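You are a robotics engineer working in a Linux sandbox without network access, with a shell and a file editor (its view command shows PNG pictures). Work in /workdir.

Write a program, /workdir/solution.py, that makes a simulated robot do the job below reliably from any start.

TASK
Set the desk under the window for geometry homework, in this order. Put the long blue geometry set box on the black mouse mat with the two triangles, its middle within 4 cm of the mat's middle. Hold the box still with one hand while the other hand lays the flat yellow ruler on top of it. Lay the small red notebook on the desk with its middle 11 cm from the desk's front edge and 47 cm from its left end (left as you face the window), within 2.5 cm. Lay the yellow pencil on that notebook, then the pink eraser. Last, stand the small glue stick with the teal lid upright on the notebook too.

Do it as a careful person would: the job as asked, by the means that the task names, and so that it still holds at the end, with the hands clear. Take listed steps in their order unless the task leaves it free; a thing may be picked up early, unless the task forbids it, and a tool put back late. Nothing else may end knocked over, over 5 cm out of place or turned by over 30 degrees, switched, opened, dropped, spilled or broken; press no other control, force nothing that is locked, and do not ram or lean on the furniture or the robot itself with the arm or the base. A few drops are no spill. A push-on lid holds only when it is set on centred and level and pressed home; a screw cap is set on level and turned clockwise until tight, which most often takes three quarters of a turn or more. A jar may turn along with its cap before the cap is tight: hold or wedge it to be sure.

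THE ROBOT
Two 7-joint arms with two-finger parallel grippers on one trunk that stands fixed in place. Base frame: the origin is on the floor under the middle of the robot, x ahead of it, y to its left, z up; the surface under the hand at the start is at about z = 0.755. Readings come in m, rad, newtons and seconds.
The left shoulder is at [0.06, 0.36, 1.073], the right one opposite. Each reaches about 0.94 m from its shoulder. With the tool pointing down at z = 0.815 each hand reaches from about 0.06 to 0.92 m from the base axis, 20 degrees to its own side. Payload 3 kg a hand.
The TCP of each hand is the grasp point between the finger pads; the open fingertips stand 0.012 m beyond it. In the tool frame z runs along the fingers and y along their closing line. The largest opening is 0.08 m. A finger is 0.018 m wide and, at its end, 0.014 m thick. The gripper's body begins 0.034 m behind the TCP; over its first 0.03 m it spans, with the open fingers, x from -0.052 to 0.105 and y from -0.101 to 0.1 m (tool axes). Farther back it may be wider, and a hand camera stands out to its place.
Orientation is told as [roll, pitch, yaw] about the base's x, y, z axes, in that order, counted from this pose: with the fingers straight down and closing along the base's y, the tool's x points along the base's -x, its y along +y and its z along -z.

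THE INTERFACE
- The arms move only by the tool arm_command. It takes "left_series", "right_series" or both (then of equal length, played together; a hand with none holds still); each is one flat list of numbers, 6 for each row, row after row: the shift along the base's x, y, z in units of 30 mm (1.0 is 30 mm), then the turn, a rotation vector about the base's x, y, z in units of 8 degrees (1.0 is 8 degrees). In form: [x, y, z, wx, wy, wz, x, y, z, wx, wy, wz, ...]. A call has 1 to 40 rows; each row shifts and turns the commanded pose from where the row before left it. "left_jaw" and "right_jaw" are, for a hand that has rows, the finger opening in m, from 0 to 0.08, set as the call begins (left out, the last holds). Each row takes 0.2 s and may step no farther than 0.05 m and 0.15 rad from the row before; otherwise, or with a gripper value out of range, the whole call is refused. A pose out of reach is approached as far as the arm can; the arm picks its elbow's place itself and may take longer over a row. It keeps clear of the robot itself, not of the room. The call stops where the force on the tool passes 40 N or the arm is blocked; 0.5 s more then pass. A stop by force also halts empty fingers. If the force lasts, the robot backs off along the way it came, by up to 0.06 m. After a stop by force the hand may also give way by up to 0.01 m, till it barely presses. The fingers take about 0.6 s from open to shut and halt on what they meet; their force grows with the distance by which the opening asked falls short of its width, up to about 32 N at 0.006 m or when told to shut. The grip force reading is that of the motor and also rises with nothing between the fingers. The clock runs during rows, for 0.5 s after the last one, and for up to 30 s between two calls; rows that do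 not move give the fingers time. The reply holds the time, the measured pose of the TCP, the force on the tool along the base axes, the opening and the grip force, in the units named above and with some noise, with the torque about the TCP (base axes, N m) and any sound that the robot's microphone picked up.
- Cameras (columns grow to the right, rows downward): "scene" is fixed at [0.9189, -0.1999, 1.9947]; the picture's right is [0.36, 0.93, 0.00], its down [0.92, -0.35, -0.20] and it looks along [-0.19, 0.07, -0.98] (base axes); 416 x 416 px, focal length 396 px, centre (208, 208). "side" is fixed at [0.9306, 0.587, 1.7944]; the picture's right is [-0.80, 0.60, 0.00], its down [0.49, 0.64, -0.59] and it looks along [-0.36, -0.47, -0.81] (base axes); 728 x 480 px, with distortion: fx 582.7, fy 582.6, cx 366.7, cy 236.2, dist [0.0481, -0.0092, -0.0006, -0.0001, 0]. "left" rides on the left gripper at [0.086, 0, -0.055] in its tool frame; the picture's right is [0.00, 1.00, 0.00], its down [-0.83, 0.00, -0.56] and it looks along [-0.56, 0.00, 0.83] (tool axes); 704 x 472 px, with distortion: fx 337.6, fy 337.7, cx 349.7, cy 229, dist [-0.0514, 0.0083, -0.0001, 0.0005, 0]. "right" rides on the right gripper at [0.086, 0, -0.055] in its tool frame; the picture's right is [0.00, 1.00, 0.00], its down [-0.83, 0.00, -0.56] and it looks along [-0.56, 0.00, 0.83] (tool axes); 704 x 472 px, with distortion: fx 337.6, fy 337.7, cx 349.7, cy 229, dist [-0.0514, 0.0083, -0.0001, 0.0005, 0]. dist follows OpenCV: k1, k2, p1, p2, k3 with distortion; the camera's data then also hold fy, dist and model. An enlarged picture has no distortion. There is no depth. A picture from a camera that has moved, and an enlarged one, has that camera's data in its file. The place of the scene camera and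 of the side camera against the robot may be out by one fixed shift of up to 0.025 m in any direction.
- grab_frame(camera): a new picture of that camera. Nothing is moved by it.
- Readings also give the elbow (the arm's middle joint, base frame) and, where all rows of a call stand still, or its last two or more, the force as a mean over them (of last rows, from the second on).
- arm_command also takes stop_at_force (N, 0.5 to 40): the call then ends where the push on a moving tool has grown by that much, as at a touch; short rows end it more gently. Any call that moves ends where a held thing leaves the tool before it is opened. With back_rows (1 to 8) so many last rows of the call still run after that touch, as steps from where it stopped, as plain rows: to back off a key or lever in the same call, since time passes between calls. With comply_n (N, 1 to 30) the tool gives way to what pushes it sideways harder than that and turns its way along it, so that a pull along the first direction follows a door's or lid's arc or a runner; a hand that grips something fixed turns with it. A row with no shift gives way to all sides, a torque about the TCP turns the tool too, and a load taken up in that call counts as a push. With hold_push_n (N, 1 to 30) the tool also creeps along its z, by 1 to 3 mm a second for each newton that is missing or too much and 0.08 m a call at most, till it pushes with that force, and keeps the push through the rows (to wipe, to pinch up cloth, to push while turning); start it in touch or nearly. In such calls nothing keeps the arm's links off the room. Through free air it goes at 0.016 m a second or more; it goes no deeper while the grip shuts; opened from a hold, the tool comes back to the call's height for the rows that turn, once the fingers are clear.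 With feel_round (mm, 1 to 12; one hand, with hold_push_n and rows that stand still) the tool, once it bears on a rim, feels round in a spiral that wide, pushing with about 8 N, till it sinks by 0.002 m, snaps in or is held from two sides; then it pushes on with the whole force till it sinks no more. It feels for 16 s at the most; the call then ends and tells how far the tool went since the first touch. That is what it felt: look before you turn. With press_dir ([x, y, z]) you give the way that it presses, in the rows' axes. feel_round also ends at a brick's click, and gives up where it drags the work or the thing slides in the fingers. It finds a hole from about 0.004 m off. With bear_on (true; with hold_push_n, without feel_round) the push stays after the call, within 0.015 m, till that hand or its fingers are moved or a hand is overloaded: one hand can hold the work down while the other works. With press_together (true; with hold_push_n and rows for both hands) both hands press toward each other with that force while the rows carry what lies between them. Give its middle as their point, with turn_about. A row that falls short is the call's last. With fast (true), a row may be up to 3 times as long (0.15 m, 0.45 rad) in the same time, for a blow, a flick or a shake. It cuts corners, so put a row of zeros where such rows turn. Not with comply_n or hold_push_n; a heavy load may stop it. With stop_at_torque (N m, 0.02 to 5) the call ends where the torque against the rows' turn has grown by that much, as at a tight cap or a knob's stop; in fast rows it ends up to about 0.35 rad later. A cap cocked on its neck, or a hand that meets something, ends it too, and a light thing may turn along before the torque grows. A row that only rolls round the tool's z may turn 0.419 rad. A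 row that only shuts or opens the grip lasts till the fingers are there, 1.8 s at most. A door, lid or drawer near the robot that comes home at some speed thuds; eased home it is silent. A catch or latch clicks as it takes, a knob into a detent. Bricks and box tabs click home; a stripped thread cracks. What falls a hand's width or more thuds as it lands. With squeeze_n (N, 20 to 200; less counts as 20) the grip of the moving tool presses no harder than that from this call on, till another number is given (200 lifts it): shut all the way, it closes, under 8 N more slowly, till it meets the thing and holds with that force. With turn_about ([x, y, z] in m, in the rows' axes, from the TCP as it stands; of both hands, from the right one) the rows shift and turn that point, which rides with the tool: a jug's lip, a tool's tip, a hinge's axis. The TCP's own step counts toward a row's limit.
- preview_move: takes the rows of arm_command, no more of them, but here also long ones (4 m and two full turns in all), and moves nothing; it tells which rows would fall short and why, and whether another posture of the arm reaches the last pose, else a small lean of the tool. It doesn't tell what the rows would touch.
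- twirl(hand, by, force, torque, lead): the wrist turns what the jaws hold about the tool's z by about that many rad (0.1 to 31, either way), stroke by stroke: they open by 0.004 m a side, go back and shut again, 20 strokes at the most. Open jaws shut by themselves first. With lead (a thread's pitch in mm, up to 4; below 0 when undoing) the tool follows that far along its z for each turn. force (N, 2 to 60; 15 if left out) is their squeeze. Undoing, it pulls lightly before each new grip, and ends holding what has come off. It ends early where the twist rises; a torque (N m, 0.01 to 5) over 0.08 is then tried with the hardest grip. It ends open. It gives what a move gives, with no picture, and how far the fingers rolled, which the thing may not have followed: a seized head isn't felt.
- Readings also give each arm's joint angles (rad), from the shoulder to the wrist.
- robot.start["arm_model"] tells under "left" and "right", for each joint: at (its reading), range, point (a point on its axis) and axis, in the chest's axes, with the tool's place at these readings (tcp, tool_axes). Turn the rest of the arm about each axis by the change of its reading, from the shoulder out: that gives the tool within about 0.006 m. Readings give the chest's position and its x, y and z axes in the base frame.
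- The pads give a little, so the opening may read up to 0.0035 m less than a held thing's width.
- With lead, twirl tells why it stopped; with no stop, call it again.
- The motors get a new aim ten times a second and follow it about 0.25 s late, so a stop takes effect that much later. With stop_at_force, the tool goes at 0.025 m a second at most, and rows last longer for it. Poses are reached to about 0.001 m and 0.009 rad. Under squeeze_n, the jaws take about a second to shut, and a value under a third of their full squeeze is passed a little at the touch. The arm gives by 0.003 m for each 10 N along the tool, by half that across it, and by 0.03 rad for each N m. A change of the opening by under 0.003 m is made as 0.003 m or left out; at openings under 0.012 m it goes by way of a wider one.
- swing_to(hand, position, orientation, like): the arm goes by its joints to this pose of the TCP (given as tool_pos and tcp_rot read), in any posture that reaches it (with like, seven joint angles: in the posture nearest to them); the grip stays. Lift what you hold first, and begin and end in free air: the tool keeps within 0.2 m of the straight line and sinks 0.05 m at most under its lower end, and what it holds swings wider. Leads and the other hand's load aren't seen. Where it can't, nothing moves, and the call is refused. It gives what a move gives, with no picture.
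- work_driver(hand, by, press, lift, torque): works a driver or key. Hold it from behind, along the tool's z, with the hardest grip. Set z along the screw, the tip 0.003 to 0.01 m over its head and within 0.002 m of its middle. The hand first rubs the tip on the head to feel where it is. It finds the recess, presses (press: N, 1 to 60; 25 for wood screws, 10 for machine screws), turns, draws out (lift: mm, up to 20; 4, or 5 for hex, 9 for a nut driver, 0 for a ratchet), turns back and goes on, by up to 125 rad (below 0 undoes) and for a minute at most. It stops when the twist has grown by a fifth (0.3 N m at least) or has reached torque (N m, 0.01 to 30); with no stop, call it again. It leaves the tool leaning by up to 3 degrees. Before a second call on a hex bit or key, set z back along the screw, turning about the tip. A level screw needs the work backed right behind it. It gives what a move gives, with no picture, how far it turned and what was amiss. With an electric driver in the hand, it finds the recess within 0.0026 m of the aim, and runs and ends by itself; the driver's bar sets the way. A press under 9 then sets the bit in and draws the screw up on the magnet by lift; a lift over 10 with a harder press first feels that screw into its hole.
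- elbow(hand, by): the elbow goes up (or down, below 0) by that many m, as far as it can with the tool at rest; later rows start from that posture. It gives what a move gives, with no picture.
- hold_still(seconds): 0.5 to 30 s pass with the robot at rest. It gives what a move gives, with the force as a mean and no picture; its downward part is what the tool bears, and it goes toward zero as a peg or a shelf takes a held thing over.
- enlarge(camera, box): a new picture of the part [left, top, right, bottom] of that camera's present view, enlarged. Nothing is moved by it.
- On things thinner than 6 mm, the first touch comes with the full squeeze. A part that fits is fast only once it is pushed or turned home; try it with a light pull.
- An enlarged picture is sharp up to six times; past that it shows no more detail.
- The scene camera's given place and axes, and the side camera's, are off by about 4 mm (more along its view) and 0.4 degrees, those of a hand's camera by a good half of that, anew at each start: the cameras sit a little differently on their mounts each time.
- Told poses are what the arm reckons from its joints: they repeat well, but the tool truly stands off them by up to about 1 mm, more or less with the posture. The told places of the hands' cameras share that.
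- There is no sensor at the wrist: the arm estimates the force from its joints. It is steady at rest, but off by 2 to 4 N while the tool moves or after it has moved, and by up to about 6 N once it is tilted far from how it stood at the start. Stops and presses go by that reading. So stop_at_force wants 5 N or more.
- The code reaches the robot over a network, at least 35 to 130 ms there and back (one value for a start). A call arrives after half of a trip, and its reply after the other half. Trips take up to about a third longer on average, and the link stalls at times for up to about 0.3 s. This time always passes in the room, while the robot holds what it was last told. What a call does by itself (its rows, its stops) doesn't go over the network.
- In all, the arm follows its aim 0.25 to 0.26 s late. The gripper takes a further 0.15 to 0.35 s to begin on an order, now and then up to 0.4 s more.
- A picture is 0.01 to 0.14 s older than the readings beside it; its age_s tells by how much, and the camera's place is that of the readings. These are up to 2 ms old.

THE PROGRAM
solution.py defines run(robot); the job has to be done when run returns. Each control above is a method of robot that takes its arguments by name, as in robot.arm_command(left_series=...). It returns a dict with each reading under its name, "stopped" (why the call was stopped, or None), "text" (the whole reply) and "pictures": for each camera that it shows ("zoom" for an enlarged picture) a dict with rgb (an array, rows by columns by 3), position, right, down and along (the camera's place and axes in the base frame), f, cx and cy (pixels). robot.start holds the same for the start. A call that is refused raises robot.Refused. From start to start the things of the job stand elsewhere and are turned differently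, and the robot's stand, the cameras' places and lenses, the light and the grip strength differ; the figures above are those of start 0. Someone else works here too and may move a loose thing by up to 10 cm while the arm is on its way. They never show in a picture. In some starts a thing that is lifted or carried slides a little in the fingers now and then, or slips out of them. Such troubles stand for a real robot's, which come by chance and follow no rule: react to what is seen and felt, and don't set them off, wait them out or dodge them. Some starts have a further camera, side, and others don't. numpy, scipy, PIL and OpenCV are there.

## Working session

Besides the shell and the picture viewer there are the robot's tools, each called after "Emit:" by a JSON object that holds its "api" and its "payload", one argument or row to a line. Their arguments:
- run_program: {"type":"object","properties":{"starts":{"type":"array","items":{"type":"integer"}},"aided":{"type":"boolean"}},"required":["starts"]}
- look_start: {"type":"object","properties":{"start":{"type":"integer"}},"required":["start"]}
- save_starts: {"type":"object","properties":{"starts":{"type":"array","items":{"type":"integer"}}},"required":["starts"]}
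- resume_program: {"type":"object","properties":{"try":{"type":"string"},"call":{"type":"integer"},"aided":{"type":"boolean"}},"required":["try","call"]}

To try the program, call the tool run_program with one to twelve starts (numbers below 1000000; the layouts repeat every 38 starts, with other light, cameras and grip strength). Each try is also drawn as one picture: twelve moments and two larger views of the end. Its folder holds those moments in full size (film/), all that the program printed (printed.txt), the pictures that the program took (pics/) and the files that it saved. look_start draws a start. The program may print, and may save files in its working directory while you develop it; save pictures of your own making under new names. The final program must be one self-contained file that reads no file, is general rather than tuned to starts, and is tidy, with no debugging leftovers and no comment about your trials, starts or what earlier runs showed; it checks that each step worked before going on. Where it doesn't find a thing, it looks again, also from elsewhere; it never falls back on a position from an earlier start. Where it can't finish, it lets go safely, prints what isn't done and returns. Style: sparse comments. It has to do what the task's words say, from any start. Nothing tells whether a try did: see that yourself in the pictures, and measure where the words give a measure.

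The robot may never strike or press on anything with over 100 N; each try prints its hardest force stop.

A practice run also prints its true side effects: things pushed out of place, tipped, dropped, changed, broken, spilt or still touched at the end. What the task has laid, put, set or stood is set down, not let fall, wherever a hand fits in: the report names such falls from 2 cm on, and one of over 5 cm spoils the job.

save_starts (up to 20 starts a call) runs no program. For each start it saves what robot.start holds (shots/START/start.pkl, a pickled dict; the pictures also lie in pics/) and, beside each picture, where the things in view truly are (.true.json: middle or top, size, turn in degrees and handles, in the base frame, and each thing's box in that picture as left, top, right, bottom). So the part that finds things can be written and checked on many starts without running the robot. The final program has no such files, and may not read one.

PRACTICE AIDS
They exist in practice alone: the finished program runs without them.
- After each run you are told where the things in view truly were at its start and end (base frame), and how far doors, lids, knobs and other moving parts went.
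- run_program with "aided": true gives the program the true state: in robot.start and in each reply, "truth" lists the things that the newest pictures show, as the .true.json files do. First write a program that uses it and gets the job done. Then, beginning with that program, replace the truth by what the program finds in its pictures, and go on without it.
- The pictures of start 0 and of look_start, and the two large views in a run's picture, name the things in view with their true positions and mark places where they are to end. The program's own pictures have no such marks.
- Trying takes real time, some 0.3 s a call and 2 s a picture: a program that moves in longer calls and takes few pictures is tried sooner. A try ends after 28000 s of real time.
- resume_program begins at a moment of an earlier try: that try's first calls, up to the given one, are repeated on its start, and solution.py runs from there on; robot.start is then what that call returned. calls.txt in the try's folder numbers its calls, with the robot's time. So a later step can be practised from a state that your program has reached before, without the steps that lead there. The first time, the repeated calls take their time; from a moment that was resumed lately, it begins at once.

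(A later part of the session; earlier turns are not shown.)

```bash
cd /workdir; cat dev/d_job.py
```

```text
# For each thing: how high over its foot it is gripped, the offsets along it, and the openings to come with.
GRIPS = {
    "box": (0.065, (0, 0.02, -0.02, 0.04, -0.04), (0.08, 0.066)),
    "ruler": (TIP, (0.025, 0.035, 0.015, 0.045, 0.005), (0.052, 0.047, 0.042)),
    "pencil": (TIP, (0, 0.02, -0.02, 0.04, -0.04, 0.06, -0.06), (0.026, 0.021, 0.016)),
    "eraser": (TIP + 0.003, (0, 0.012, -0.012), (0.044, 0.04, 0.035)),
    "glue": (0.036, (0,), (0.056, 0.044, 0.036)),
    "fallen glue": (TIP + 0.004, (0, 0.01, -0.01), (0.046, 0.04, 0.035)),
}
# The box is a carton, so the fingers close only to just under its width.
BOX_JAW = 0.047
NOTEBOOK_PLACE = (0.11, -0.47)
# Along the notebook to the left, and across it toward the robot.
SPOTS = {"pencil": (0, 0.03), "eraser": (-0.028, -0.02), "glue": (0.036, -0.012)}
PRESSING = {"hold_push_n": 6, "stop_at_force": 20}
MOST_TRIES = 12


@dataclass
class Grip:
    """How a hand holds a thing, which faces the way of the hand unless it is held by its ends."""
    hand: str
    thing: Thing
    offset: float
    pitch: float
    opening: float
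    by_ends: bool = False

    @property
    def width(self):
        return self.thing.size[0 if self.by_ends else 1]

    def pose(self, thing=None):
        thing = thing or self.thing
        z = thing.z + GRIPS[thing.kind][0]
        return pose_at(thing.point(-self.offset), z, thing.yaw + 90 * self.by_ends, self.pitch)

    def points(self, pose):
        """The hand at a pose, with the thing in it."""
        load = (self.thing.sole() - self.pose()[:3]) @ tool_axes(self.pose())
        return np.vstack([hand_points(pose, self.width + 0.014), load @ tool_axes(pose).T + pose[:3]])


def turns(hand, thing, lengthwise=False):
    """The thing under each yaw at which the hand can close across it, or along it."""
    period = 15 if thing.round else 180
    low, high = np.array(YAW_RANGE[hand]) - 90 * lengthwise
    return [replace(thing, yaw=yaw) for yaw in np.arange(low + (thing.yaw - low) % period, high, period)]


def cheapest(options, room):
    """Of (cost, option) pairs the best option, where less than 12 mm of room(option) costs extra."""
    best, least = None, np.inf
    for cost, option in sorted(options, key=lambda pair: pair[0]):
        if cost >= least:
            break
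        space = room(option)
        cost += 100 * max(0.012 - space, 0)
        if space > 0.002 and cost < least:
            best, least = option, cost
    return best


def hold_pose(box):
    box = box.facing(90)
    return pose_at(box.point(0.093), box.top - 0.012, box.yaw - 180, -15)


def cradle(hinge, tilt, depth, opening, roll=45):
    """The right hand's pose with a finger that deep under the raised end of the notebook."""
    edge = hinge + SIZES["notebook"][0] * np.r_[0, heading(180 - tilt)]
    axes = tool_axes(pose_at((0, 0), 0, roll=roll))
    return np.r_[edge + axes[:, 2] * (depth - 0.012) + axes[:, 1] * opening / 2, roll, 0, 0]


class Handling:
    """Picks things up, carries, sets down and slides them."""

    def __init__(self, robot):
        self.arms = Arms(robot)
        self.scene = Scene(self.arms)
        self.things = self.scene.things
        self.loaded = None
        self.held_width = 0
        self.doubted = []
        self.balked = []

    def room(self, hand, pose, points, *ignored):
        """The least gap between these points and what stands in their way; none if the pose is out of reach."""
        if not reaches(hand, pose):
            return 0
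        monitor = Thing("monitor", self.scene.corner + (0.58, -0.59), 90, 0.86, (1.2, 0.2, 0.5))
        others = self.scene.others(*ignored) + [monitor]
        return gap(points, [other for other in others if other.top > points[:, 2].min() + 0.001])

    def plan_grip(self, hand, thing, usable=bool, ignored=()):
        _, offsets, openings = GRIPS[thing.kind]
        # On the box, a fingertip has to find the top beside the thing.
        openings = openings[-1:] if thing.z > DESK_Z + 0.06 else openings
        pitches = (0, -10, 10)
        grips = [Grip(hand, *choice) for choice in product(turns(hand, thing), offsets, pitches, openings)]
        if thing.name == "eraser":
            lengthwise = product(turns(hand, thing, True), pitches)
            grips += [Grip(hand, turned, 0, pitch, 0.078, by_ends=True) for turned, pitch in lengthwise]

        def cost(grip):
            pose = grip.pose()
            balks = sum(np.linalg.norm(pose[:2] - met[:2]) < 0.008 and abs(wrap(pose[5] - met[5], 180)) < 20
                        for met in self.balked)
            bend = abs(grip.pitch) / 20 + abs(pose[5] + 80 * SIDE[hand]) / 400
            return 0.05 * offsets.index(grip.offset) + bend + 0.9 * grip.by_ends + balks

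        def room(grip):
            space = self.room(hand, grip.pose(), hand_points(grip.pose(), grip.opening), *ignored)
            return space if space > 0 and usable(grip) else 0

        return cheapest([(cost(grip), grip) for grip in grips], room)

    def plan_place(self, grip, goals):
        def room(goal):
            return self.room(grip.hand, grip.pose(goal), grip.points(grip.pose(goal)), goal.name)

        return cheapest([(cost + abs(grip.pose(turned)[5] + 90 * SIDE[grip.hand]) / 400, turned)
                         for cost, goal in goals for turned in turns(grip.hand, goal, grip.by_ends)], room)

    def last_look(self, hand, thing):
        """How far the thing under the hand lies from where it was seen, along and across it."""
        first, _ = self.arms.look(hand).fit(thing, in_sight=0.3)
        second, quality = self.arms.look(hand).fit(first, in_sight=0.3)
        along, across = thing.local(second.xy)
        at_rest = abs(thing.local(first.xy)[1] - across) < 0.002
        if quality > 0.2 and at_rest and abs(along) < 0.02 and abs(across) < 0.009:
            return along, across
        # Found twice at the same place from above, it is only hard to see from here.
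        if any(np.linalg.norm(thing.xy - xy) < 0.004 for xy in self.doubted):
            return 0, 0
        self.doubted.append(thing.xy)
        raise Mishap(f"the {thing.name} may have moved")

    def pick(self, grip):
        arms, hand, thing = self.arms, grip.hand, grip.thing
        arms.park(OTHER[hand])
        arms.travel(hand, at_height(grip.pose(), thing.top + 0.04), jaw=grip.opening)
        along, across = self.last_look(hand, thing)
        grip.thing = replace(thing, xy=thing.point(along * (thing.round or grip.by_ends), across))
        flat = GRIPS[thing.kind][0] == TIP
        if arms.touch_down(hand, grip.pose(), 0.005 * flat) > (0.005 if flat else 0.008):
            self.balked.append(grip.pose())
            raise Mishap(f"a finger met something beside the {thing.name}")
        self.clasp(hand, thing.name, grip.width)
        self.loaded = hand

    def clasp(self, hand, name, width):
        jaw = BOX_JAW if name == "box" else 0
        reading = self.arms.jaws(hand, jaw)
        if not max(jaw + 0.001, width / 2) < reading < width + 0.005:
            raise Mishap(f"the {name} wasn't gripped")
        return reading

    def check_load(self, hand, name):
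        if self.arms.width(hand) < self.held_width - 0.0017 or "left the tool" in str(self.arms.reply["stopped"]):
            self.loaded = None
            self.things[name] = replace(self.things[name], xy=self.arms.aim[hand][:2].copy())
            raise Mishap(f"the {name} slipped out")

    def move_loaded(self, hand, name, *way, **options):
        self.held_width = self.arms.width(hand)
        arrived = self.arms.try_move(hand, *way, **options)
        self.check_load(hand, name)
        if not arrived:
            raise Mishap(f"the {name} couldn't be carried on")

    def carry(self, grip, goal, rise):
        """Carries a thing to over the goal on the lowest clear way."""
        hand, name = grip.hand, grip.thing.name
        here, lane, others = self.arms.aim[hand], self.scene.corner[0] + 0.1, self.scene.others(name)
        detours = ([], [(goal[0], here[1])], [(lane, here[1]), (lane, goal[1])])
        lowest = max(here[2], goal[2] + rise, grip.pose()[2] + 0.025)
        for z, detour in product(np.arange(lowest, 0.99, 0.01), detours):
            way = [at_height(here, z), *(np.r_[xy, z, goal[3:]] for xy in detour), at_height(goal, z)]
            if all(spare_reach(hand, pose) > -0.004 and gap(grip.points(pose), others) > 0.012
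                   for pose in between(way, 0.015, 8)):
                return self.move_loaded(hand, name, *way, step=0.015 if grip.thing.round else 0.03)
        raise Mishap(f"there is no clear way for the {name}")

    def check_before_edge(self, grip, goal, rise):
        """Halts the glue stick short of the notebook to see that it hasn't sunk in the fingers."""
        way = np.linspace([*grip.thing.xy, DESK_Z], [*goal.xy, DESK_Z], 60)
        short = way[self.things["notebook"].distance(way) > 0.018]
        if not len(short):
            return
        self.carry(grip, grip.pose(replace(goal, xy=short[-1, :2])), rise)
        view, hand = self.arms.look(grip.hand), self.arms.aim[grip.hand]
        flank = np.r_[hand[:2] - 0.012 * heading(hand[5]), hand[2]]
        if view.shows("teal", np.linspace(flank + (0, 0, 0.006), flank - (0, 0, 0.012), 9)).max() > 0.5:
            self.things["glue"] = replace(grip.thing, xy=hand[:2].copy())
            raise Mishap("the glue has sunk in the fingers")

    def set_down(self, grip, goal, rise):
        arms, hand, pose = self.arms, grip.hand, grip.pose(goal)
        self.carry(grip, pose, rise)
        if arms.touch_down(hand, pose) > 0.004:
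            self.check_load(hand, goal.name)
            arms.touch_down(hand, pose, force=8)
        self.check_load(hand, goal.name)
        self.things[goal.name] = goal
        self.release(hand)

    def release(self, hand):
        self.arms.jaws(hand, max(self.arms.width(hand) + 0.016, 0.02))
        self.loaded = None
        self.arms.shift(hand, *-0.055 * tool_axes(self.arms.aim[hand])[:, 2], step=0.02)

    def transfer(self, hands, thing, goals, rise):
        """Takes a thing to the best of (cost, goal) pairs; False if none of the hands has room for it."""
        for hand in hands:
            grip = self.plan_grip(hand, thing, lambda grip: self.plan_place(grip, goals))
            if grip:
                goal = self.plan_place(grip, goals)
                self.pick(grip)
                if thing.kind == "glue" and goal.z > thing.z:
                    self.check_before_edge(grip, goal, rise)
                self.set_down(grip, goal, rise)
                return True
        return False

    def drag(self, hand, thing, goal):
        """Slides a flat thing to the goal under two fingertips; False if they have no room."""
        arms, goal = self.arms, goal.facing(thing.yaw)
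        acrosses = (0, 0.02, -0.02, 0.04, -0.04) if thing.name == "notebook" else (0, 0.006, -0.006)
        alongs = ((0.02, 0.04), (-0.02, 0.04), (0.04, 0.02), (-0.04, 0.02))
        options = []
        for turned, (along, opening), across in product(turns(hand, thing, True), alongs, acrosses):
            way = [pose_at(end.point(along, across), thing.top + TIP, end.facing(turned.yaw).yaw + 90)
                   for end in (thing, goal)]
            cost = abs(way[1][5]) / 200 + 10 * np.linalg.norm(way[1][:2] - goal.xy - (0, 0.02))
            options.append((cost, (way, opening)))
        plan = cheapest(options, lambda plan: min(self.room(hand, pose, hand_points(pose, plan[1]), thing.name)
                                                  for pose in plan[0]))
        if not plan:
            return False
        way, opening = plan
        arms.park(OTHER[hand])
        arms.travel(hand, moved(way[0], z=0.04), jaw=opening)
        height = arms.touch_down(hand, way[0])
        if not -0.004 < height < 0.009:
            raise Mishap(f"the {thing.name} wasn't under the fingers")
        arms.move(hand, *[moved(pose, z=height) for pose in (way[0], way[0], way[1])], step=0.005, **PRESSING)
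        self.things[thing.name] = goal
        arms.shift(hand, z=0.04)
        return True

    def let_go(self):
        """Sets down what is carried, opens the hands and draws them clear."""
        arms = self.arms
        if self.loaded:
            arms.touch_down(self.loaded, at_height(arms.aim[self.loaded], DESK_Z + TIP))
            self.loaded = None
        for hand in ("right", "left"):
            if arms.aim[hand][2] < TRAVEL_Z - 0.005:
                arms.jaws(hand, max(arms.width(hand) + 0.016, 0.02))
                back = moved(arms.aim[hand], *-0.04 * tool_axes(arms.aim[hand])[:, 2])
                arms.try_move(hand, back, drawn_in(hand, at_height(back, max(back[2], TRAVEL_Z))), step=0.02)


class Job(Handling):
    """The steps of the job. Each gives True when it has laid its thing, and False when it has only prepared."""

    def __init__(self, robot):
        super().__init__(robot)
        self.laid = set()
        self.passed = set()
        self.tries = dict.fromkeys(STEPS, 0)

    def hands(self, name):
        return STEPS[name][0], OTHER[STEPS[name][0]]

    def notebook_goal(self):
        return Thing("notebook", self.scene.corner + NOTEBOOK_PLACE, 90, DESK_Z, SIZES["notebook"])

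    def free_places(self, thing, yaw):
        """(cost, goal) pairs on the bare front part of the desk, best with room for a hand all round."""
        corner, places = self.scene.corner, []
        taken = self.scene.others(thing.name) + [self.notebook_goal()] + [goal for _, goal in self.box_goals()[:1]]
        wanted = np.array([0.11 if max(thing.size[2], other.size[2]) > 0.04 else 0.035 for other in taken])
        for xy in corner + grid((0.05, 0.25), (-0.86, -0.38), step=0.02):
            goal = replace(thing, xy=xy, yaw=yaw, z=DESK_Z)
            gaps = np.array([gap(goal.sole(), [other]) for other in taken])
            reach = spare_reach(self.hands(thing.name)[0], pose_at(xy, DESK_Z + TIP))
            if gaps.min() > 0.018 and goal.area()[0, 0] > corner[0] + 0.005 and reach > 0.03:
                places.append((5 * np.linalg.norm(xy - thing.xy) + 25 * np.maximum(wanted - gaps, 0).sum(), goal))
        return sorted(places, key=lambda pair: pair[0])

    def set_aside(self, thing):
        """Carries a thing to a free place, or else slides it there; True if either could be done."""
        self.laid.discard(thing.name)
        hands = self.hands(thing.name)
        if self.transfer(hands, thing, self.free_places(thing, 90)[:40], 0.025):
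            return True
        others = [other for other in self.scene.others(thing.name) if other.top > thing.z + 0.001]
        least = min(gap(thing.sole(), others), 0.005) - 0.001
        for _, goal in self.free_places(thing, thing.yaw) if thing.name in ("ruler", "pencil") else ():
            if all(gap(replace(thing, xy=xy).sole(), others) > least for xy in np.linspace(thing.xy, goal.xy, 12)):
                if any(self.drag(hand, thing, goal) for hand in hands):
                    return True
        return False

    def make_room(self, thing):
        """Frees a thing that can't be gripped where it is, by moving it or a neighbour."""
        if not self.set_aside(thing):
            loose = [other.name for other in self.scene.others(thing.name) if other.name in GRIPS]
            nearest = sorted(loose, key=lambda name: gap(thing.sole(), [self.things[name]]))[:2]
            in_the_way = any(self.plan_grip(hand, thing, ignored=nearest) for hand in SIDE)
            if not (in_the_way and any(map(self.move_away, nearest))):
                raise Mishap(f"there is no room to move the {thing.name}")
            self.move_away(thing.name)
        return False

    def move_away(self, name):
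        return self.set_aside(self.scene.find(STEPS[name][0], name))

    def box_goals(self):
        mat = self.things["mat"]
        goals = [(abs(yaw - 90) / 100 + 15 * back, Thing("box", mat.xy - (back, 0), yaw, mat.top, SIZES["box"]))
                 for yaw, back in product(range(80, 135, 5), (0, 0.008, 0.016, 0.024))]
        return sorted([pair for pair in goals if self.suits_both_hands(pair[1], 0.007)], key=lambda pair: pair[0])

    def put_box(self, box):
        goals = self.box_goals()
        if not goals:
            raise Mishap("the hands don't both reach the mat")
        for thing in self.scene.named("ruler", "pencil", "eraser", "glue"):
            if thing.name not in self.laid and self.hems_in(goals[0][1], thing) and self.move_away(thing.name):
                return False
        return self.transfer(["right"], box, goals, 0.03) or self.make_room(box)

    def hems_in(self, box, thing):
        """Whether the box, once it is there, would leave no room to grip the thing."""
        def clears_box(grip):
            return gap(hand_points(grip.pose(), grip.opening), [box]) > 0.008

        near = gap(thing.sole(), [box]) < 0.12
        return near and not self.plan_grip(STEPS[thing.name][0], thing, clears_box, ignored=["box"])

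    def suits_both_hands(self, box, margin=0):
        box = box.facing(90)
        hold, lay = hold_pose(box), pose_at(box.point(-0.05), box.top + 0.06, box.yaw)
        room = self.room("left", hold, hand_points(hold, 0.08), "box")
        return min(spare_reach("left", hold), spare_reach("right", lay), room) > margin

    def lay_ruler(self, ruler):
        arms, box = self.arms, self.things["box"].facing(90)
        grip = self.plan_grip("right", ruler)
        if not grip:
            return self.make_room(ruler)
        self.pick(grip)
        goal = replace(ruler, xy=box.point(min(-0.025, grip.offset - 0.04)), yaw=box.yaw, z=box.top)
        self.carry(grip, grip.pose(replace(goal, xy=box.xy + (-0.16, -0.14), z=DESK_Z)), 0.04)
        hold = hold_pose(box)
        back = -tool_axes(hold)[:, 2]
        arms.travel("left", moved(hold, *0.05 * back), jaw=0.08)
        arms.move("left", hold, step=0.003, stop_at_force=8)
        self.clasp("left", "box", box.size[1])
        self.set_down(grip, goal, 0.05)
        arms.shift("right", x=-0.1, y=-0.15)
        self.release("left")
        return True

    def lay_notebook(self, notebook):
        goal = self.notebook_goal()
        if notebook.tilt:
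            self.pull_flat(notebook)
            return False
        if notebook.z < DESK_Z + 0.02:
            return self.drag("left", notebook, goal) or self.slide_without_glue()
        for thing in self.scene.named(*SPOTS):
            if gap(thing.sole(), [goal]) < 0.01 and self.move_away(thing.name):
                return False
        # It is too wide for the jaws, so it is slid over the edge of the pile and taken by its faces.
        pile = self.things["pile"].facing(0, 90)
        ledge = replace(notebook, xy=pile.point(-0.045, -pile.size[1] / 2) + (0, 0.028), yaw=90)
        if np.linalg.norm(notebook.xy - ledge.xy) > 0.009 or abs(wrap(notebook.yaw - 90, 180)) > 5:
            if not self.drag("left", notebook, ledge):
                raise Mishap("there is no room to slide the notebook")
            return False
        self.scoop(notebook)
        self.lower_notebook(goal)
        return True

    def pull_flat(self, notebook):
        """Draws the notebook away from the pile that it leans on."""
        arms, start = self.arms, pose_at(notebook.point(-0.02), notebook.top + TIP)
        arms.travel("left", moved(start, z=0.04), jaw=0.012)
        arms.touch_down("left", start, 0.03)
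        arms.try_move("left", moved(arms.aim["left"], *-0.075 * heading(notebook.yaw)), step=0.003, **PRESSING)
        self.things["notebook"] = replace(notebook, xy=notebook.point(-0.06))
        arms.shift("left", z=0.06)

    def slide_without_glue(self):
        if not self.move_away("glue"):
            raise Mishap("there is no room to slide the notebook")
        return False

    def scoop(self, notebook):
        arms = self.arms
        hinge = np.r_[notebook.facing(90).point(-notebook.size[0] / 2) + (0, notebook.size[0]), notebook.z]
        under = moved(cradle(hinge, 0, 0.024, 0.075), z=-0.004)
        arms.park("left")
        arms.travel("right", moved(under, y=-0.04), jaw=0.075, step=0.03)
        arms.move("right", under, step=0.005, stop_at_force=8)
        arms.move("right", *(cradle(hinge, tilt, 0.026, 0.075) for tilt in range(0, 46, 3)), step=0.01)
        arms.move("right", cradle(hinge, 45, 0.026, 0.013), step=0.003, jaw=0)
        self.clasp("right", "notebook", notebook.size[2])
        self.loaded = "right"

    def lower_notebook(self, goal):
        arms, length = self.arms, goal.size[0]
        # Its lower end creeps to the left while the upper one is let down.
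        over = cradle(np.r_[goal.xy + (0, length / 2 - 0.024), DESK_Z], 45, 0.026, 0.013)
        raised = moved(arms.aim["right"], z=0.02)
        self.move_loaded("right", "notebook", raised, at_height(over, raised[2]), moved(over, z=0.025), step=0.02)
        height = over[2] + arms.touch_down("right", over, 0.012) - DESK_Z
        self.check_load("right", "notebook")
        run = height - goal.size[2] * np.sqrt(0.125)
        hinge = np.r_[over[:2] + (0, 2 * run - height), DESK_Z]
        depth = length + 0.012 - run * np.sqrt(2)
        self.loaded = None
        self.things["notebook"] = goal
        arms.move("right", cradle(hinge, 38, depth, 0.06), jaw=0.06, step=0.004, rest=2)
        arms.move("right", *(cradle(hinge + (0, 0.004, 0), tilt, 0.023, 0.08, roll)
                             for tilt, roll in ((30, 45), (22, 45), (16, 42), (12, 38))), jaw=0.08, step=0.005)
        arms.shift("right", y=-0.028, step=0.004)
        arms.shift("right", y=-0.01, z=0.06, step=0.02)

    def stand_up(self, glue):
        """Stands the fallen glue stick up at the desk's front by pitching the hand through a right angle."""
        place = self.scene.corner + (0.085, -0.69)
        grip = Grip("right", replace(glue, yaw=62 + wrap(glue.yaw + 180 - 62)), 0.011, -22, 0.046)
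        if self.room("right", grip.pose(), hand_points(grip.pose(), grip.opening)) < 0.005:
            goals = [(0, replace(glue, xy=place, yaw=0, z=DESK_Z))]
            if not self.transfer(self.hands("glue"), glue, goals, 0.025):
                self.make_room(glue)
            return
        self.pick(grip)
        self.carry(grip, grip.pose(replace(grip.thing, xy=place, yaw=180, z=DESK_Z)), 0.04)
        upright = pose_at(place, DESK_Z + 0.042, 180, 68)
        self.move_loaded("right", "glue", moved(upright, z=0.035))
        self.arms.touch_down("right", upright, 0.008)
        self.check_load("right", "glue")
        self.things["glue"] = Thing("glue", place, 0, DESK_Z, SIZES["glue"])
        self.release("right")
        self.arms.move("right", pose_at(place - (0.03, 0), 0.87, 180, 45), pose_at(place, TRAVEL_Z, 180), step=0.02)

    def put_on_notebook(self, thing):
        if thing.kind == "fallen glue":
            self.stand_up(thing)
            return False
        if thing.name != "glue" and "glue" in self.laid and self.move_away("glue"):
            return False
        notebook, best = self.things["notebook"].facing(90), np.array(SPOTS[thing.name])
        leeway = max((notebook.size[0] - thing.size[0]) / 2 - 0.008, 0)
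        laid = replace(thing, yaw=notebook.yaw, z=notebook.top)
        goals = [(20 * np.linalg.norm(spot - best), replace(laid, xy=notebook.point(*spot)))
                 for spot in [best, *grid((-leeway, leeway), (-0.026, 0.026))]]
        rise = 0.04 if thing.name == "pencil" else 0.016
        return self.transfer(self.hands(thing.name), thing, goals, rise) or self.make_room(thing)

    def is_done(self, name):
        """Whether a thing was laid and was last seen in its place. A step's first check is the stricter one."""
        thing, base = self.things.get(name), self.things.get({"box": "mat", "ruler": "box"}.get(name, "notebook"))
        if not (name in self.laid and thing and base):
            return False
        strict = name not in self.passed and self.tries[name] < MOST_TRIES - 4
        if name == "notebook":
            off = np.linalg.norm(thing.xy - self.notebook_goal().xy)
            return thing.z < DESK_Z + 0.002 and off < (0.008 if strict else 0.016)
        if name == "box":
            off = np.linalg.norm(thing.xy - base.xy)
            return off < 0.031 and self.suits_both_hands(thing) if strict else off < 0.036
        on_top = abs(thing.z - base.top) < 0.004 and base.covers(thing.xy, 0.01 if strict else 0.006)
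        return on_top and thing.kind == name

    def see_to(self, name):
        """Looks at a thing; True if its step is done, else it works at that step."""
        hand, action = STEPS[name][:2]
        try:
            thing = self.scene.find(hand, name)
            if self.is_done(name):
                self.passed.add(name)
                return True
            if self.undone()[0] == name:
                self.laid.discard(name)
                self.passed.discard(name)
                if action(self, thing):
                    self.laid.add(name)
        except Mishap as mishap:
            print(f"Trying again: {mishap}.")
            self.let_go()
        self.tries[name] += 1 if name in self.things else 4
        return False

    def undone(self):
        return [name for name in STEPS if not self.is_done(name)]

    def do(self):
        """Works through the steps, going back to any that comes undone, and looks them all over at the end."""
        self.scene.survey()
        names = list(STEPS)
        pending = names
        while pending and self.tries[pending[0]] < MOST_TRIES:
            if self.see_to(pending[0]):
                pending = pending[1:]
            else:
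                pending = names[min(map(names.index, self.undone() + pending[:1])):] + names


STEPS = {
    "box": ("right", Job.put_box, "the box on the mat"),
    "ruler": ("right", Job.lay_ruler, "the ruler on the box"),
    "notebook": ("left", Job.lay_notebook, "the notebook at its place"),
    "pencil": ("right", Job.put_on_notebook, "the pencil on the notebook"),
    "eraser": ("right", Job.put_on_notebook, "the eraser on the notebook"),
    "glue": ("left", Job.put_on_notebook, "the glue stick on the notebook"),
}


def run(robot):
    job = Job(robot)
    try:
        job.do()
        for hand in SIDE:
            job.arms.park(hand)
    except (Mishap, robot.Refused) as trouble:
        print(f"Stopped: {trouble}.")
        job.let_go()
    undone = ", ".join(STEPS[name][2] for name in job.undone())
    print(f"Not done: {undone}." if undone else "The desk is set.")
```

```bash
cd /workdir; cat dev/a_motion.py; cat dev/mk.sh
```

```text
"""Sets the desk for geometry homework with two arms and their hand cameras.

A pose is [x, y, z, roll, pitch, yaw], in metres and degrees, in the base frame.
"""
from dataclasses import dataclass, replace
from itertools import product

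import cv2
import numpy as np
from scipy.spatial.transform import Rotation

DESK_Z = 0.755
TRAVEL_Z = 0.93
TIP = 0.0125
OTHER = {"left": "right", "right": "left"}
SIDE = {"left": 1, "right": -1}
YAW_RANGE = {"left": (-190, 65), "right": (-65, 190)}
SIZES = {
    "mat": (0.25, 0.2, 0.003),
    "pile": (0.244, 0.24, 0.048),
    "case": (0.1, 0.085, 0.05),
    "box": (0.22, 0.05, 0.085),
    "notebook": (0.139, 0.097, 0.013),
    "ruler": (0.16, 0.034, 0.003),
    "pencil": (0.18, 0.008, 0.007),
    "eraser": (0.06, 0.026, 0.018),
    "glue": (0.026, 0.026, 0.062),
}
FALLEN_GLUE = (0.062, 0.026, 0.026)


class Mishap(Exception):
    """An attempt at a step didn't work."""


def heading(yaw):
    return np.array([np.cos(np.radians(yaw)), np.sin(np.radians(yaw))])


def wrap(angle, period=360):
    return (angle + period / 2) % period - period / 2


def grid(*spans, step=0.008):
    axes = [np.linspace(a, b, int(np.ceil(abs(b - a) / step)) + 1) for a, b in spans]
    return np.stack(np.meshgrid(*axes), -1).reshape(-1, len(spans))


@dataclass
class Thing:
    """A cuboid, or a cylinder if it is as wide as long, with its middle at xy, its foot at z and its length along yaw.

    With a tilt, its forward end is raised by that angle about the middle of its foot.
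    """
    name: str
    xy: np.ndarray
    yaw: float
    z: float
    size: tuple
    tilt: float = 0

    @property
    def top(self):
        return self.z + self.size[2]

    @property
    def round(self):
        return self.size[0] == self.size[1]

    @property
    def kind(self):
        return "fallen glue" if self.size == FALLEN_GLUE else self.name

    def facing(self, yaw, period=180):
        return replace(self, yaw=yaw + wrap(self.yaw - yaw, period))

    def point(self, along=0, across=0):
        return self.xy + along * heading(self.yaw) + across * heading(self.yaw + 90)

    def local(self, xy):
        return (xy - self.xy) @ np.array([heading(self.yaw), heading(self.yaw + 90)]).T

    def covers(self, xy, margin=0):
        return bool((np.abs(self.local(xy)) < np.array(self.size[:2]) / 2 - margin).all())

    def area(self, margin=0):
        corners = self.corners()[:, :2]
        return np.array([corners.min(axis=0) - margin, corners.max(axis=0) + margin])

    def corners(self):
        plan = heading(np.arange(0, 360, 30)).T if self.round else np.array([(1, 1), (-1, 1), (-1, -1), (1, -1)])
        run, rise = heading(self.tilt)
        return np.array([[*self.point(along * run, across), z + along * rise]
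                         for z in (self.z, self.top) for along, across in plan * self.size[:2] / 2])

    def sole(self):
        spots = grid(*[(-size / 2, size / 2) for size in self.size[:2]])
        return np.c_[self.point(spots[:, :1], spots[:, 1:]), np.full(len(spots), self.z)]

    def distance(self, points):
        """Signed distance of points from the surface."""
        local = np.c_[self.local(points[:, :2]), points[:, 2] - (self.z + self.top) / 2]
        out = np.abs(local) - np.array(self.size) / 2
        return np.linalg.norm(np.maximum(out, 0), axis=1) + np.minimum(out.max(axis=1), 0)


def gap(points, things):
    return min((thing.distance(points).min() for thing in things), default=1.0)


def pose_at(xy, z, yaw=0, pitch=0, roll=0):
    return np.array([xy[0], xy[1], z, roll, pitch, yaw], float)


def moved(pose, x=0, y=0, z=0):
    return pose + [x, y, z, 0, 0, 0]


def at_height(pose, z):
    return moved(pose, z=z - pose[2])


def tool_axes(pose):
    return Rotation.from_euler("xyz", pose[3:], degrees=True).as_matrix() * [-1, 1, -1]


def between(way, step, turn):
    poses = [way[0]]
    for goal in way[1:]:
        change = goal - poses[-1]
        count = np.ceil(max(np.linalg.norm(change[:3]) / step, np.abs(change[3:]).sum() / turn, 1))
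        poses.extend(np.linspace(poses[-1], goal, int(count) + 1)[1:])
    return np.array(poses)


HAND_BODY = np.vstack([grid((-0.04, 0.04), (-0.102, 0.102), (-0.034, -0.034)),
                       grid((-0.052, 0.105), (-0.035, 0.035), (-0.034, -0.034))])
FINGER = np.vstack([grid((-0.009, 0.009), (0, 0.014), (-0.012, 0.012), step=0.005),
                    grid((-0.011, 0.011), (0.005, 0.035), (-0.03, -0.03))])


def hand_points(pose, opening):
    finger = FINGER + [0, opening / 2, 0]
    return np.vstack([HAND_BODY, finger, finger * [1, -1, 1]]) @ tool_axes(pose).T + pose[:3]


def spare_reach(hand, pose):
    along = tool_axes(pose)[:, 2]
    wrist = pose[:3] - 0.207 * along - (0.06, 0.36 * SIDE[hand], 1.073)
    axial = wrist @ along
    return 0.71 - np.hypot(np.linalg.norm(wrist - axial * along) - 0.088, axial)


def reaches(hand, pose):
    return spare_reach(hand, pose) > 0 and YAW_RANGE[hand][0] <= pose[5] <= YAW_RANGE[hand][1]


def drawn_in(hand, pose):
    """The pose, brought toward the shoulder as far as the arm needs."""
    while spare_reach(hand, pose) < 0.008:
        pose = moved(pose, *0.005 * ((0.06, 0.36 * SIDE[hand]) - pose[:2]))
    return pose


class Arms:
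    """Moves the hands through poses and keeps track of the commanded ones."""

    def __init__(self, robot):
        self.robot = robot
        self.reply = robot.start
        self.aim = {hand: np.zeros(6) for hand in SIDE}
        self.aim = {hand: self.pose(hand) for hand in SIDE}

    def pose(self, hand):
        angles = np.degrees(self.reply[hand + "_tcp_rot"])
        aim = self.aim[hand][3:]
        return np.r_[self.reply[hand + "_tool_pos"], aim + wrap(angles - aim)]

    def width(self, hand):
        return self.reply[hand + "_width"]

    def look(self, hand):
        return View(self.robot.grab_frame(camera=hand)["pictures"][hand], self.width(hand))

    def try_move(self, hand, *way, jaw=None, step=0.04, rest=0, **options):
        """True if the hand got to the end of the way."""
        poses = between([self.aim[hand], *way] + [way[-1]] * rest, step, 8)
        turns = Rotation.from_euler("xyz", poses[:, 3:], degrees=True)
        rows = np.c_[np.diff(poses[:, :3], axis=0) / 0.03, (turns[1:] * turns[:-1].inv()).as_rotvec(degrees=True) / 8]
        if jaw is not None:
            options.update({hand + "_jaw": float(np.clip(jaw, 0, 0.08)), "squeeze_n": 20})
        for first in range(0, len(rows), 40):
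            options[hand + "_series"] = rows[first:first + 40].ravel().tolist()
            self.reply = self.robot.arm_command(**options)
            self.aim[hand] = poses[min(first + 40, len(rows))].copy()
            error = self.pose(hand) - self.aim[hand]
            short = self.reply["stopped"] or np.linalg.norm(error[:3]) > 0.008 or np.abs(error[3:]).max() > 3
            self.aim[hand] += error * (np.abs(error) > [0.0018, 0.0018, 0 if short else 0.0025, 0.7, 0.7, 0.7])
            if short:
                return False
        return True

    def move(self, hand, *way, **options):
        if not self.try_move(hand, *way, **options):
            raise Mishap(f"the {hand} hand was stopped: {self.reply['stopped'] or 'it fell short'}")

    def shift(self, hand, x=0, y=0, z=0, **options):
        self.move(hand, moved(self.aim[hand], x, y, z), **options)

    def jaws(self, hand, opening):
        self.try_move(hand, self.aim[hand], jaw=opening, rest=6)
        return self.width(hand)

    def touch_down(self, hand, goal, beyond=0.005, force=6):
        """Sinks to the goal and a little beyond, or till something bears; gives the height over the goal."""
        start = self.aim[hand][2] - 0.001
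        heights = np.arange(goal[2] - beyond, min(goal[2] + 0.004, start), 0.001)[::-1]
        self.try_move(hand, *(at_height(goal, z) for z in (start, *heights)), step=0.003, stop_at_force=force)
        return self.aim[hand][2] - goal[2]

    def travel(self, hand, goal, **options):
        """Takes an empty hand to the goal, over all that is on the desk."""
        here = self.aim[hand]
        way = [drawn_in(hand, at_height(pose, max(pose[2], TRAVEL_Z))) for pose in (here, goal)]
        self.move(hand, *way, goal, **options)

    def park(self, hand):
        rest = pose_at((0.36, 0.48 * SIDE[hand]), 1.05)
        if np.linalg.norm(self.aim[hand] - rest) > 0.01:
            self.travel(hand, rest)
#!/bin/bash
cd /workdir/dev
if [ "$1" = final ]; then cat a_motion.py b_vision.py c_scene.py d_job.py > ../solution.py; else cat a_motion.py b_vision.py c_scene.py d_job.py dbg.py $1 > ../solution.py; fi
python -c "import ast;ast.parse(open('/workdir/solution.py').read())"; wc -l ../solution.py
```

View /workdir/runs/035_start2025/film.png

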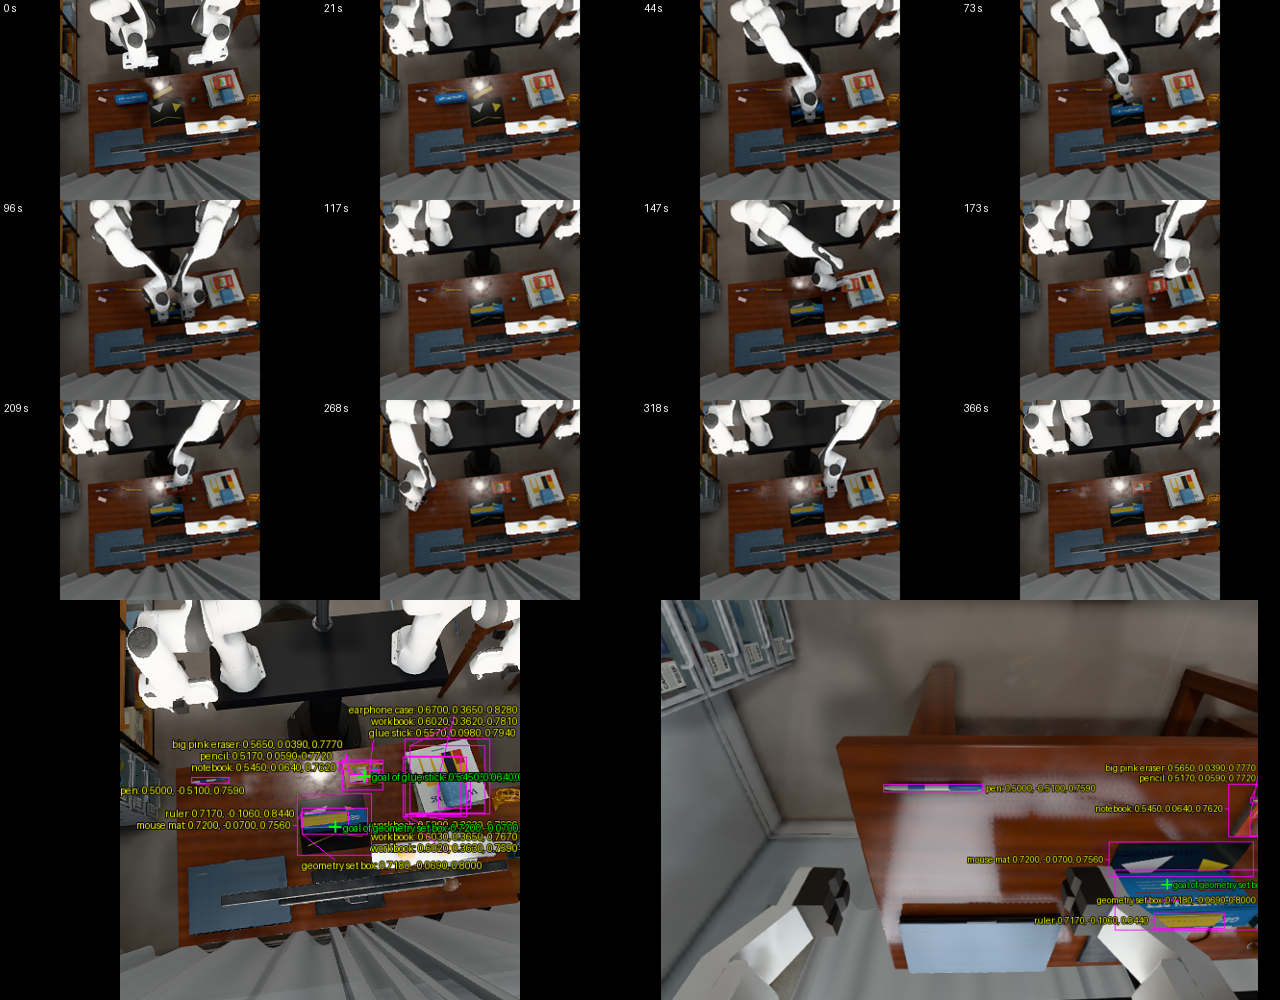

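```bash
cd /workdir; ls runs/035_start2025/pics runs/035_start2025/film; cat dev/dbg.py; cat dev/sab_nb.py; ls runs | tail -30; for d in runs/*; do grep -l "notebook slipped" $d/printed.txt 2>/dev/null; done
```

```text
runs/035_start2025/film:
00_0s.png
01_21s.png
02_44s.png
03_73s.png
04_96s.png
05_117s.png
06_147s.png
07_173s.png
08_209s.png
09_268s.png
10_318s.png
11_366s.png

runs/035_start2025/pics:
000_left.json
000_left.png
000_right.json
000_right.png
000_scene.json
000_scene.png
000_side.json
000_side.png
003_left.json
003_left.png
006_left.json
006_left.png
008_left.json
008_left.png
011_left.json
011_left.png
015_right.json
015_right.png
018_right.json
018_right.png
020_right.json
020_right.png
021_right.json
021_right.png
033_right.json
033_right.png
035_right.json
035_right.png
038_right.json
038_right.png
039_right.json
039_right.png
061_right.json
061_right.png
065_left.json
065_left.png
073_left.json
073_left.png
088_left.json
088_left.png
091_left.json
091_left.png
100_left.json
100_left.png
102_left.json
102_left.png
109_left.json
109_left.png
113_right.json
113_right.png
115_right.json
115_right.png
116_right.json
116_right.png
126_right.json
126_right.png
128_right.json
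128_right.png
130_right.json
130_right.png
131_right.json
131_right.png
141_right.json
141_right.png
144_left.json
144_left.png
147_left.json
147_left.png
148_left.json
148_left.png
152_left.json
152_left.png
159_left.json
159_left.png
162_right.json
162_right.png
165_right.json
165_right.png
168_left.json
168_left.png
171_right.json
171_right.png
174_right.json
174_right.png
177_left.json
177_left.png


import builtins, pickle, sys, time, traceback
np.set_printoptions(suppress=True, linewidth=200)
_LOG = open('log.txt', 'w'); _DATA = []; _T = {}; _J = []
_NAMES = {'box': 'geometry set box', 'mat': 'mouse mat', 'ruler': 'ruler', 'notebook': 'notebook', 'pencil': 'pencil', 'eraser': 'big pink eraser', 'glue': 'glue stick', 'case': 'earphone case', 'pile': 'workbook'}
def _log(*a): builtins.print('%6.1f' % (_J[0].arms.reply['clock'] if _J else 0), *a, file=_LOG, flush=True)
def print(*a): _log('!!', *a); builtins.print(*a)
def _stack(): return [f.name for f in traceback.extract_stack() if not f.name.startswith(('_', '<'))]
def _truth(truth):
    for n, m in _NAMES.items():
        c = [t for t in truth or [] if t['name'] == m]
        if c:
            t = max(c, key=lambda t: t['centre'][2])
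            if n in _T and (np.linalg.norm(np.subtract(t['centre'], _T[n]['centre'])) > .003 or abs(t['tilt'] - _T[n]['tilt']) > 2):
                _log('   truth', n, _T[n]['centre'], '->', t['centre'], 'yaw', t['yaw'], 'tilt', t['tilt'])
            _T[n] = t
_STEP = ['survey']
def _look(self, hand):
    r = self.robot.grab_frame(camera=hand); p = dict(r['pictures'][hand]); _truth(r.get('truth'))
    p['png'] = cv2.imencode('.png', p.pop('rgb'))[1]; st = _stack()
    tag = 'near_' + _STEP[0] if 'pick' in st else 'look_' + _STEP[0] if 'inspect' in st else 'held' if 'check_before_edge' in st else 's0' if 'measure_desk' in st else 's1'
    _log('pic', len(_DATA), tag, hand)
    _DATA.append(dict(tag=tag, cam=hand, pic=p, truth=r.get('truth'), w=self.width(hand), poses={h: self.pose(h) for h in SIDE}))
    return View(r['pictures'][hand], self.width(hand))
Arms.look = _look
def _wrapm(cls, name, after=None, before=None):
    old = getattr(cls, name)
    def _new(self, *a, **k):
        if before: before(self, *a, **k)
        r = old(self, *a, **k)
        if after: after(self, r, *a, **k)
        return r
    setattr(cls, name, _new)
def _moved(self, ok, hand, *way, **k):
    st = [s for s in _stack() if s not in ('move', 'try_move', 'shift')][-2:]; r = self.reply
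    extra = '' if ok else ' STOP ' + str(r['stopped'])[:110] + ' err ' + str(np.round(self.pose(hand) - way[-1], 3).tolist())
    odd = [l for l in r['text'].split('\n') if l and not l.startswith(('left_', 'right_', 'chest', 'clock', 'left j', 'right j', 'stopped in'))]
    if odd: extra += ' ODD ' + str(odd)[:300]
    if ok and np.linalg.norm((self.pose(hand) - way[-1])[:3]) > .0025: extra += ' DRIFT ' + str(np.round(self.pose(hand) - way[-1], 4).tolist())
    extra = extra.replace('the force on the tool changed by as much as was asked', 'touch').replace('stopped in ', '')
    _log('  ', '/'.join(st), hand, np.round(self.pose(hand), 4)[:3].tolist(), np.round(self.pose(hand)[3:]).tolist(), 'F', r[hand + '_wrist_force'], 'w', r[hand + '_width'], r[hand + '_finger_force'], extra)
_wrapm(Arms, 'try_move', _moved)
def _desc(t):
    if t is None: return 'None'
    s = f'{t.kind} {np.round(t.xy, 3).tolist()} {t.yaw:.0f} z{t.z:.3f}' + f' tilt{t.tilt}' * bool(t.tilt)
    if t.name in _T:
        u = _T[t.name]; s += f" err {np.round((t.xy - u['centre'][:2]) * 1e3).tolist()} dz {(t.z - u['foot_top_z'][0]) * 1e3:.0f}"
    return s
_wrapm(Scene, 'spot', lambda s, r, v, n, *a: r[1] > .5 and _log('     spot', _desc(r[0]), 'q %.2f' % (r[1] * FACES[r[0].kind][2]), 'x%.2f' % r[1]))
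_wrapm(Scene, 'measure_desk', lambda s, r: _log('corner', s.corner))
_wrapm(Job, 'see_to', lambda s, r, n: r and _log('== done', n), lambda s, n: (_STEP.__setitem__(0, n), _log('== step', n, s.tries[n])))
for _n in ('set_aside', 'make_room'): _wrapm(Job, _n, None, lambda s, t, _n=_n: _log('!! ' + _n, t.name))
_wrapm(Job, 'plan_grip', lambda s, g, h, t, *a, **k: _log('grip', g and (round(g.thing.yaw), g.offset, g.pitch, g.opening, round(float(s.room(h, g.pose(), hand_points(g.pose(), g.opening), t.name)), 3))))
_wrapm(View, 'fit', lambda s, r, t, **k: k and _log('     near', _desc(r[0]), 'q %.2f' % r[1], 'shift', np.round(t.local(r[0].xy) * 1e3, 1)))
_wrapm(Job, '__init__', lambda s, r, robot: _J.append(s))
#SAB
_run = run
def run(robot):
    try: _run(robot)
    except Exception: print(traceback.format_exc()[-900:])
    finally: pickle.dump(_DATA, open('data.pkl', 'wb'))

def run(robot):
    try:
        job = Job(robot); job.scene.survey(); _STEP[0] = 'notebook'
        f = {0.6085: .0}.get(round(robot.start['left_tool_pos'][0], 4), np.random.default_rng(int(robot.start['right_tool_pos'][0] * 1e4)).uniform(.02, .07))
        low = job.lower_notebook
        def bad(goal):
            job.lower_notebook = low
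            job.arms.shift('right', z=.02); job.arms.shift('right', y=-f); job.arms.jaws('right', .02); job.arms.shift('right', y=-.025, z=.025)
            job.loaded = None; job.things['notebook'] = replace(job.things['notebook'], xy=job.arms.aim['right'][:2].copy())
            raise Mishap('dropped %.3f' % f)
        job.lower_notebook = bad
        for k in range(7):
            try:
                g = job.scene.find('left', 'notebook')
                print(np.round(g.xy, 3), round(g.yaw), round(g.z, 3), g.tilt, [_T['notebook'][k] for k in ('centre', 'yaw', 'tilt')])
                if g.z < .76 and np.linalg.norm(g.xy - job.notebook_goal().xy) < .008: break
                job.lay_notebook(g)
            except Mishap as m:
                print(m); job.let_go()
                if 'notebook' not in job.things: break
    except Exception: print(traceback.format_exc()[-900:])
    finally: pickle.dump(_DATA, open('data.pkl', 'wb'))
030_start1030
030_start1031
030_start1032
030_start1033
030_start1034
031_start1035
031_start1036
031_start1037
031_start1038
031_start1039
031_start1040
031_start1041
031_start1042
031_start1043
031_start1044
031_start1045
031_start1046
032_start1046
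035_start2002
035_start2003
035_start2010
035_start2014
035_start2018
035_start2025
035_start2027
035_start2028
035_start2032
035_start2033
035_start2034
035_start2039
runs/011_start5/printed.txt
runs/016_start8/printed.txt
runs/022_start1012/printed.txt
runs/031_start1043/printed.txt
runs/035_start2014/printed.txt
runs/035_start2025/printed.txt
```

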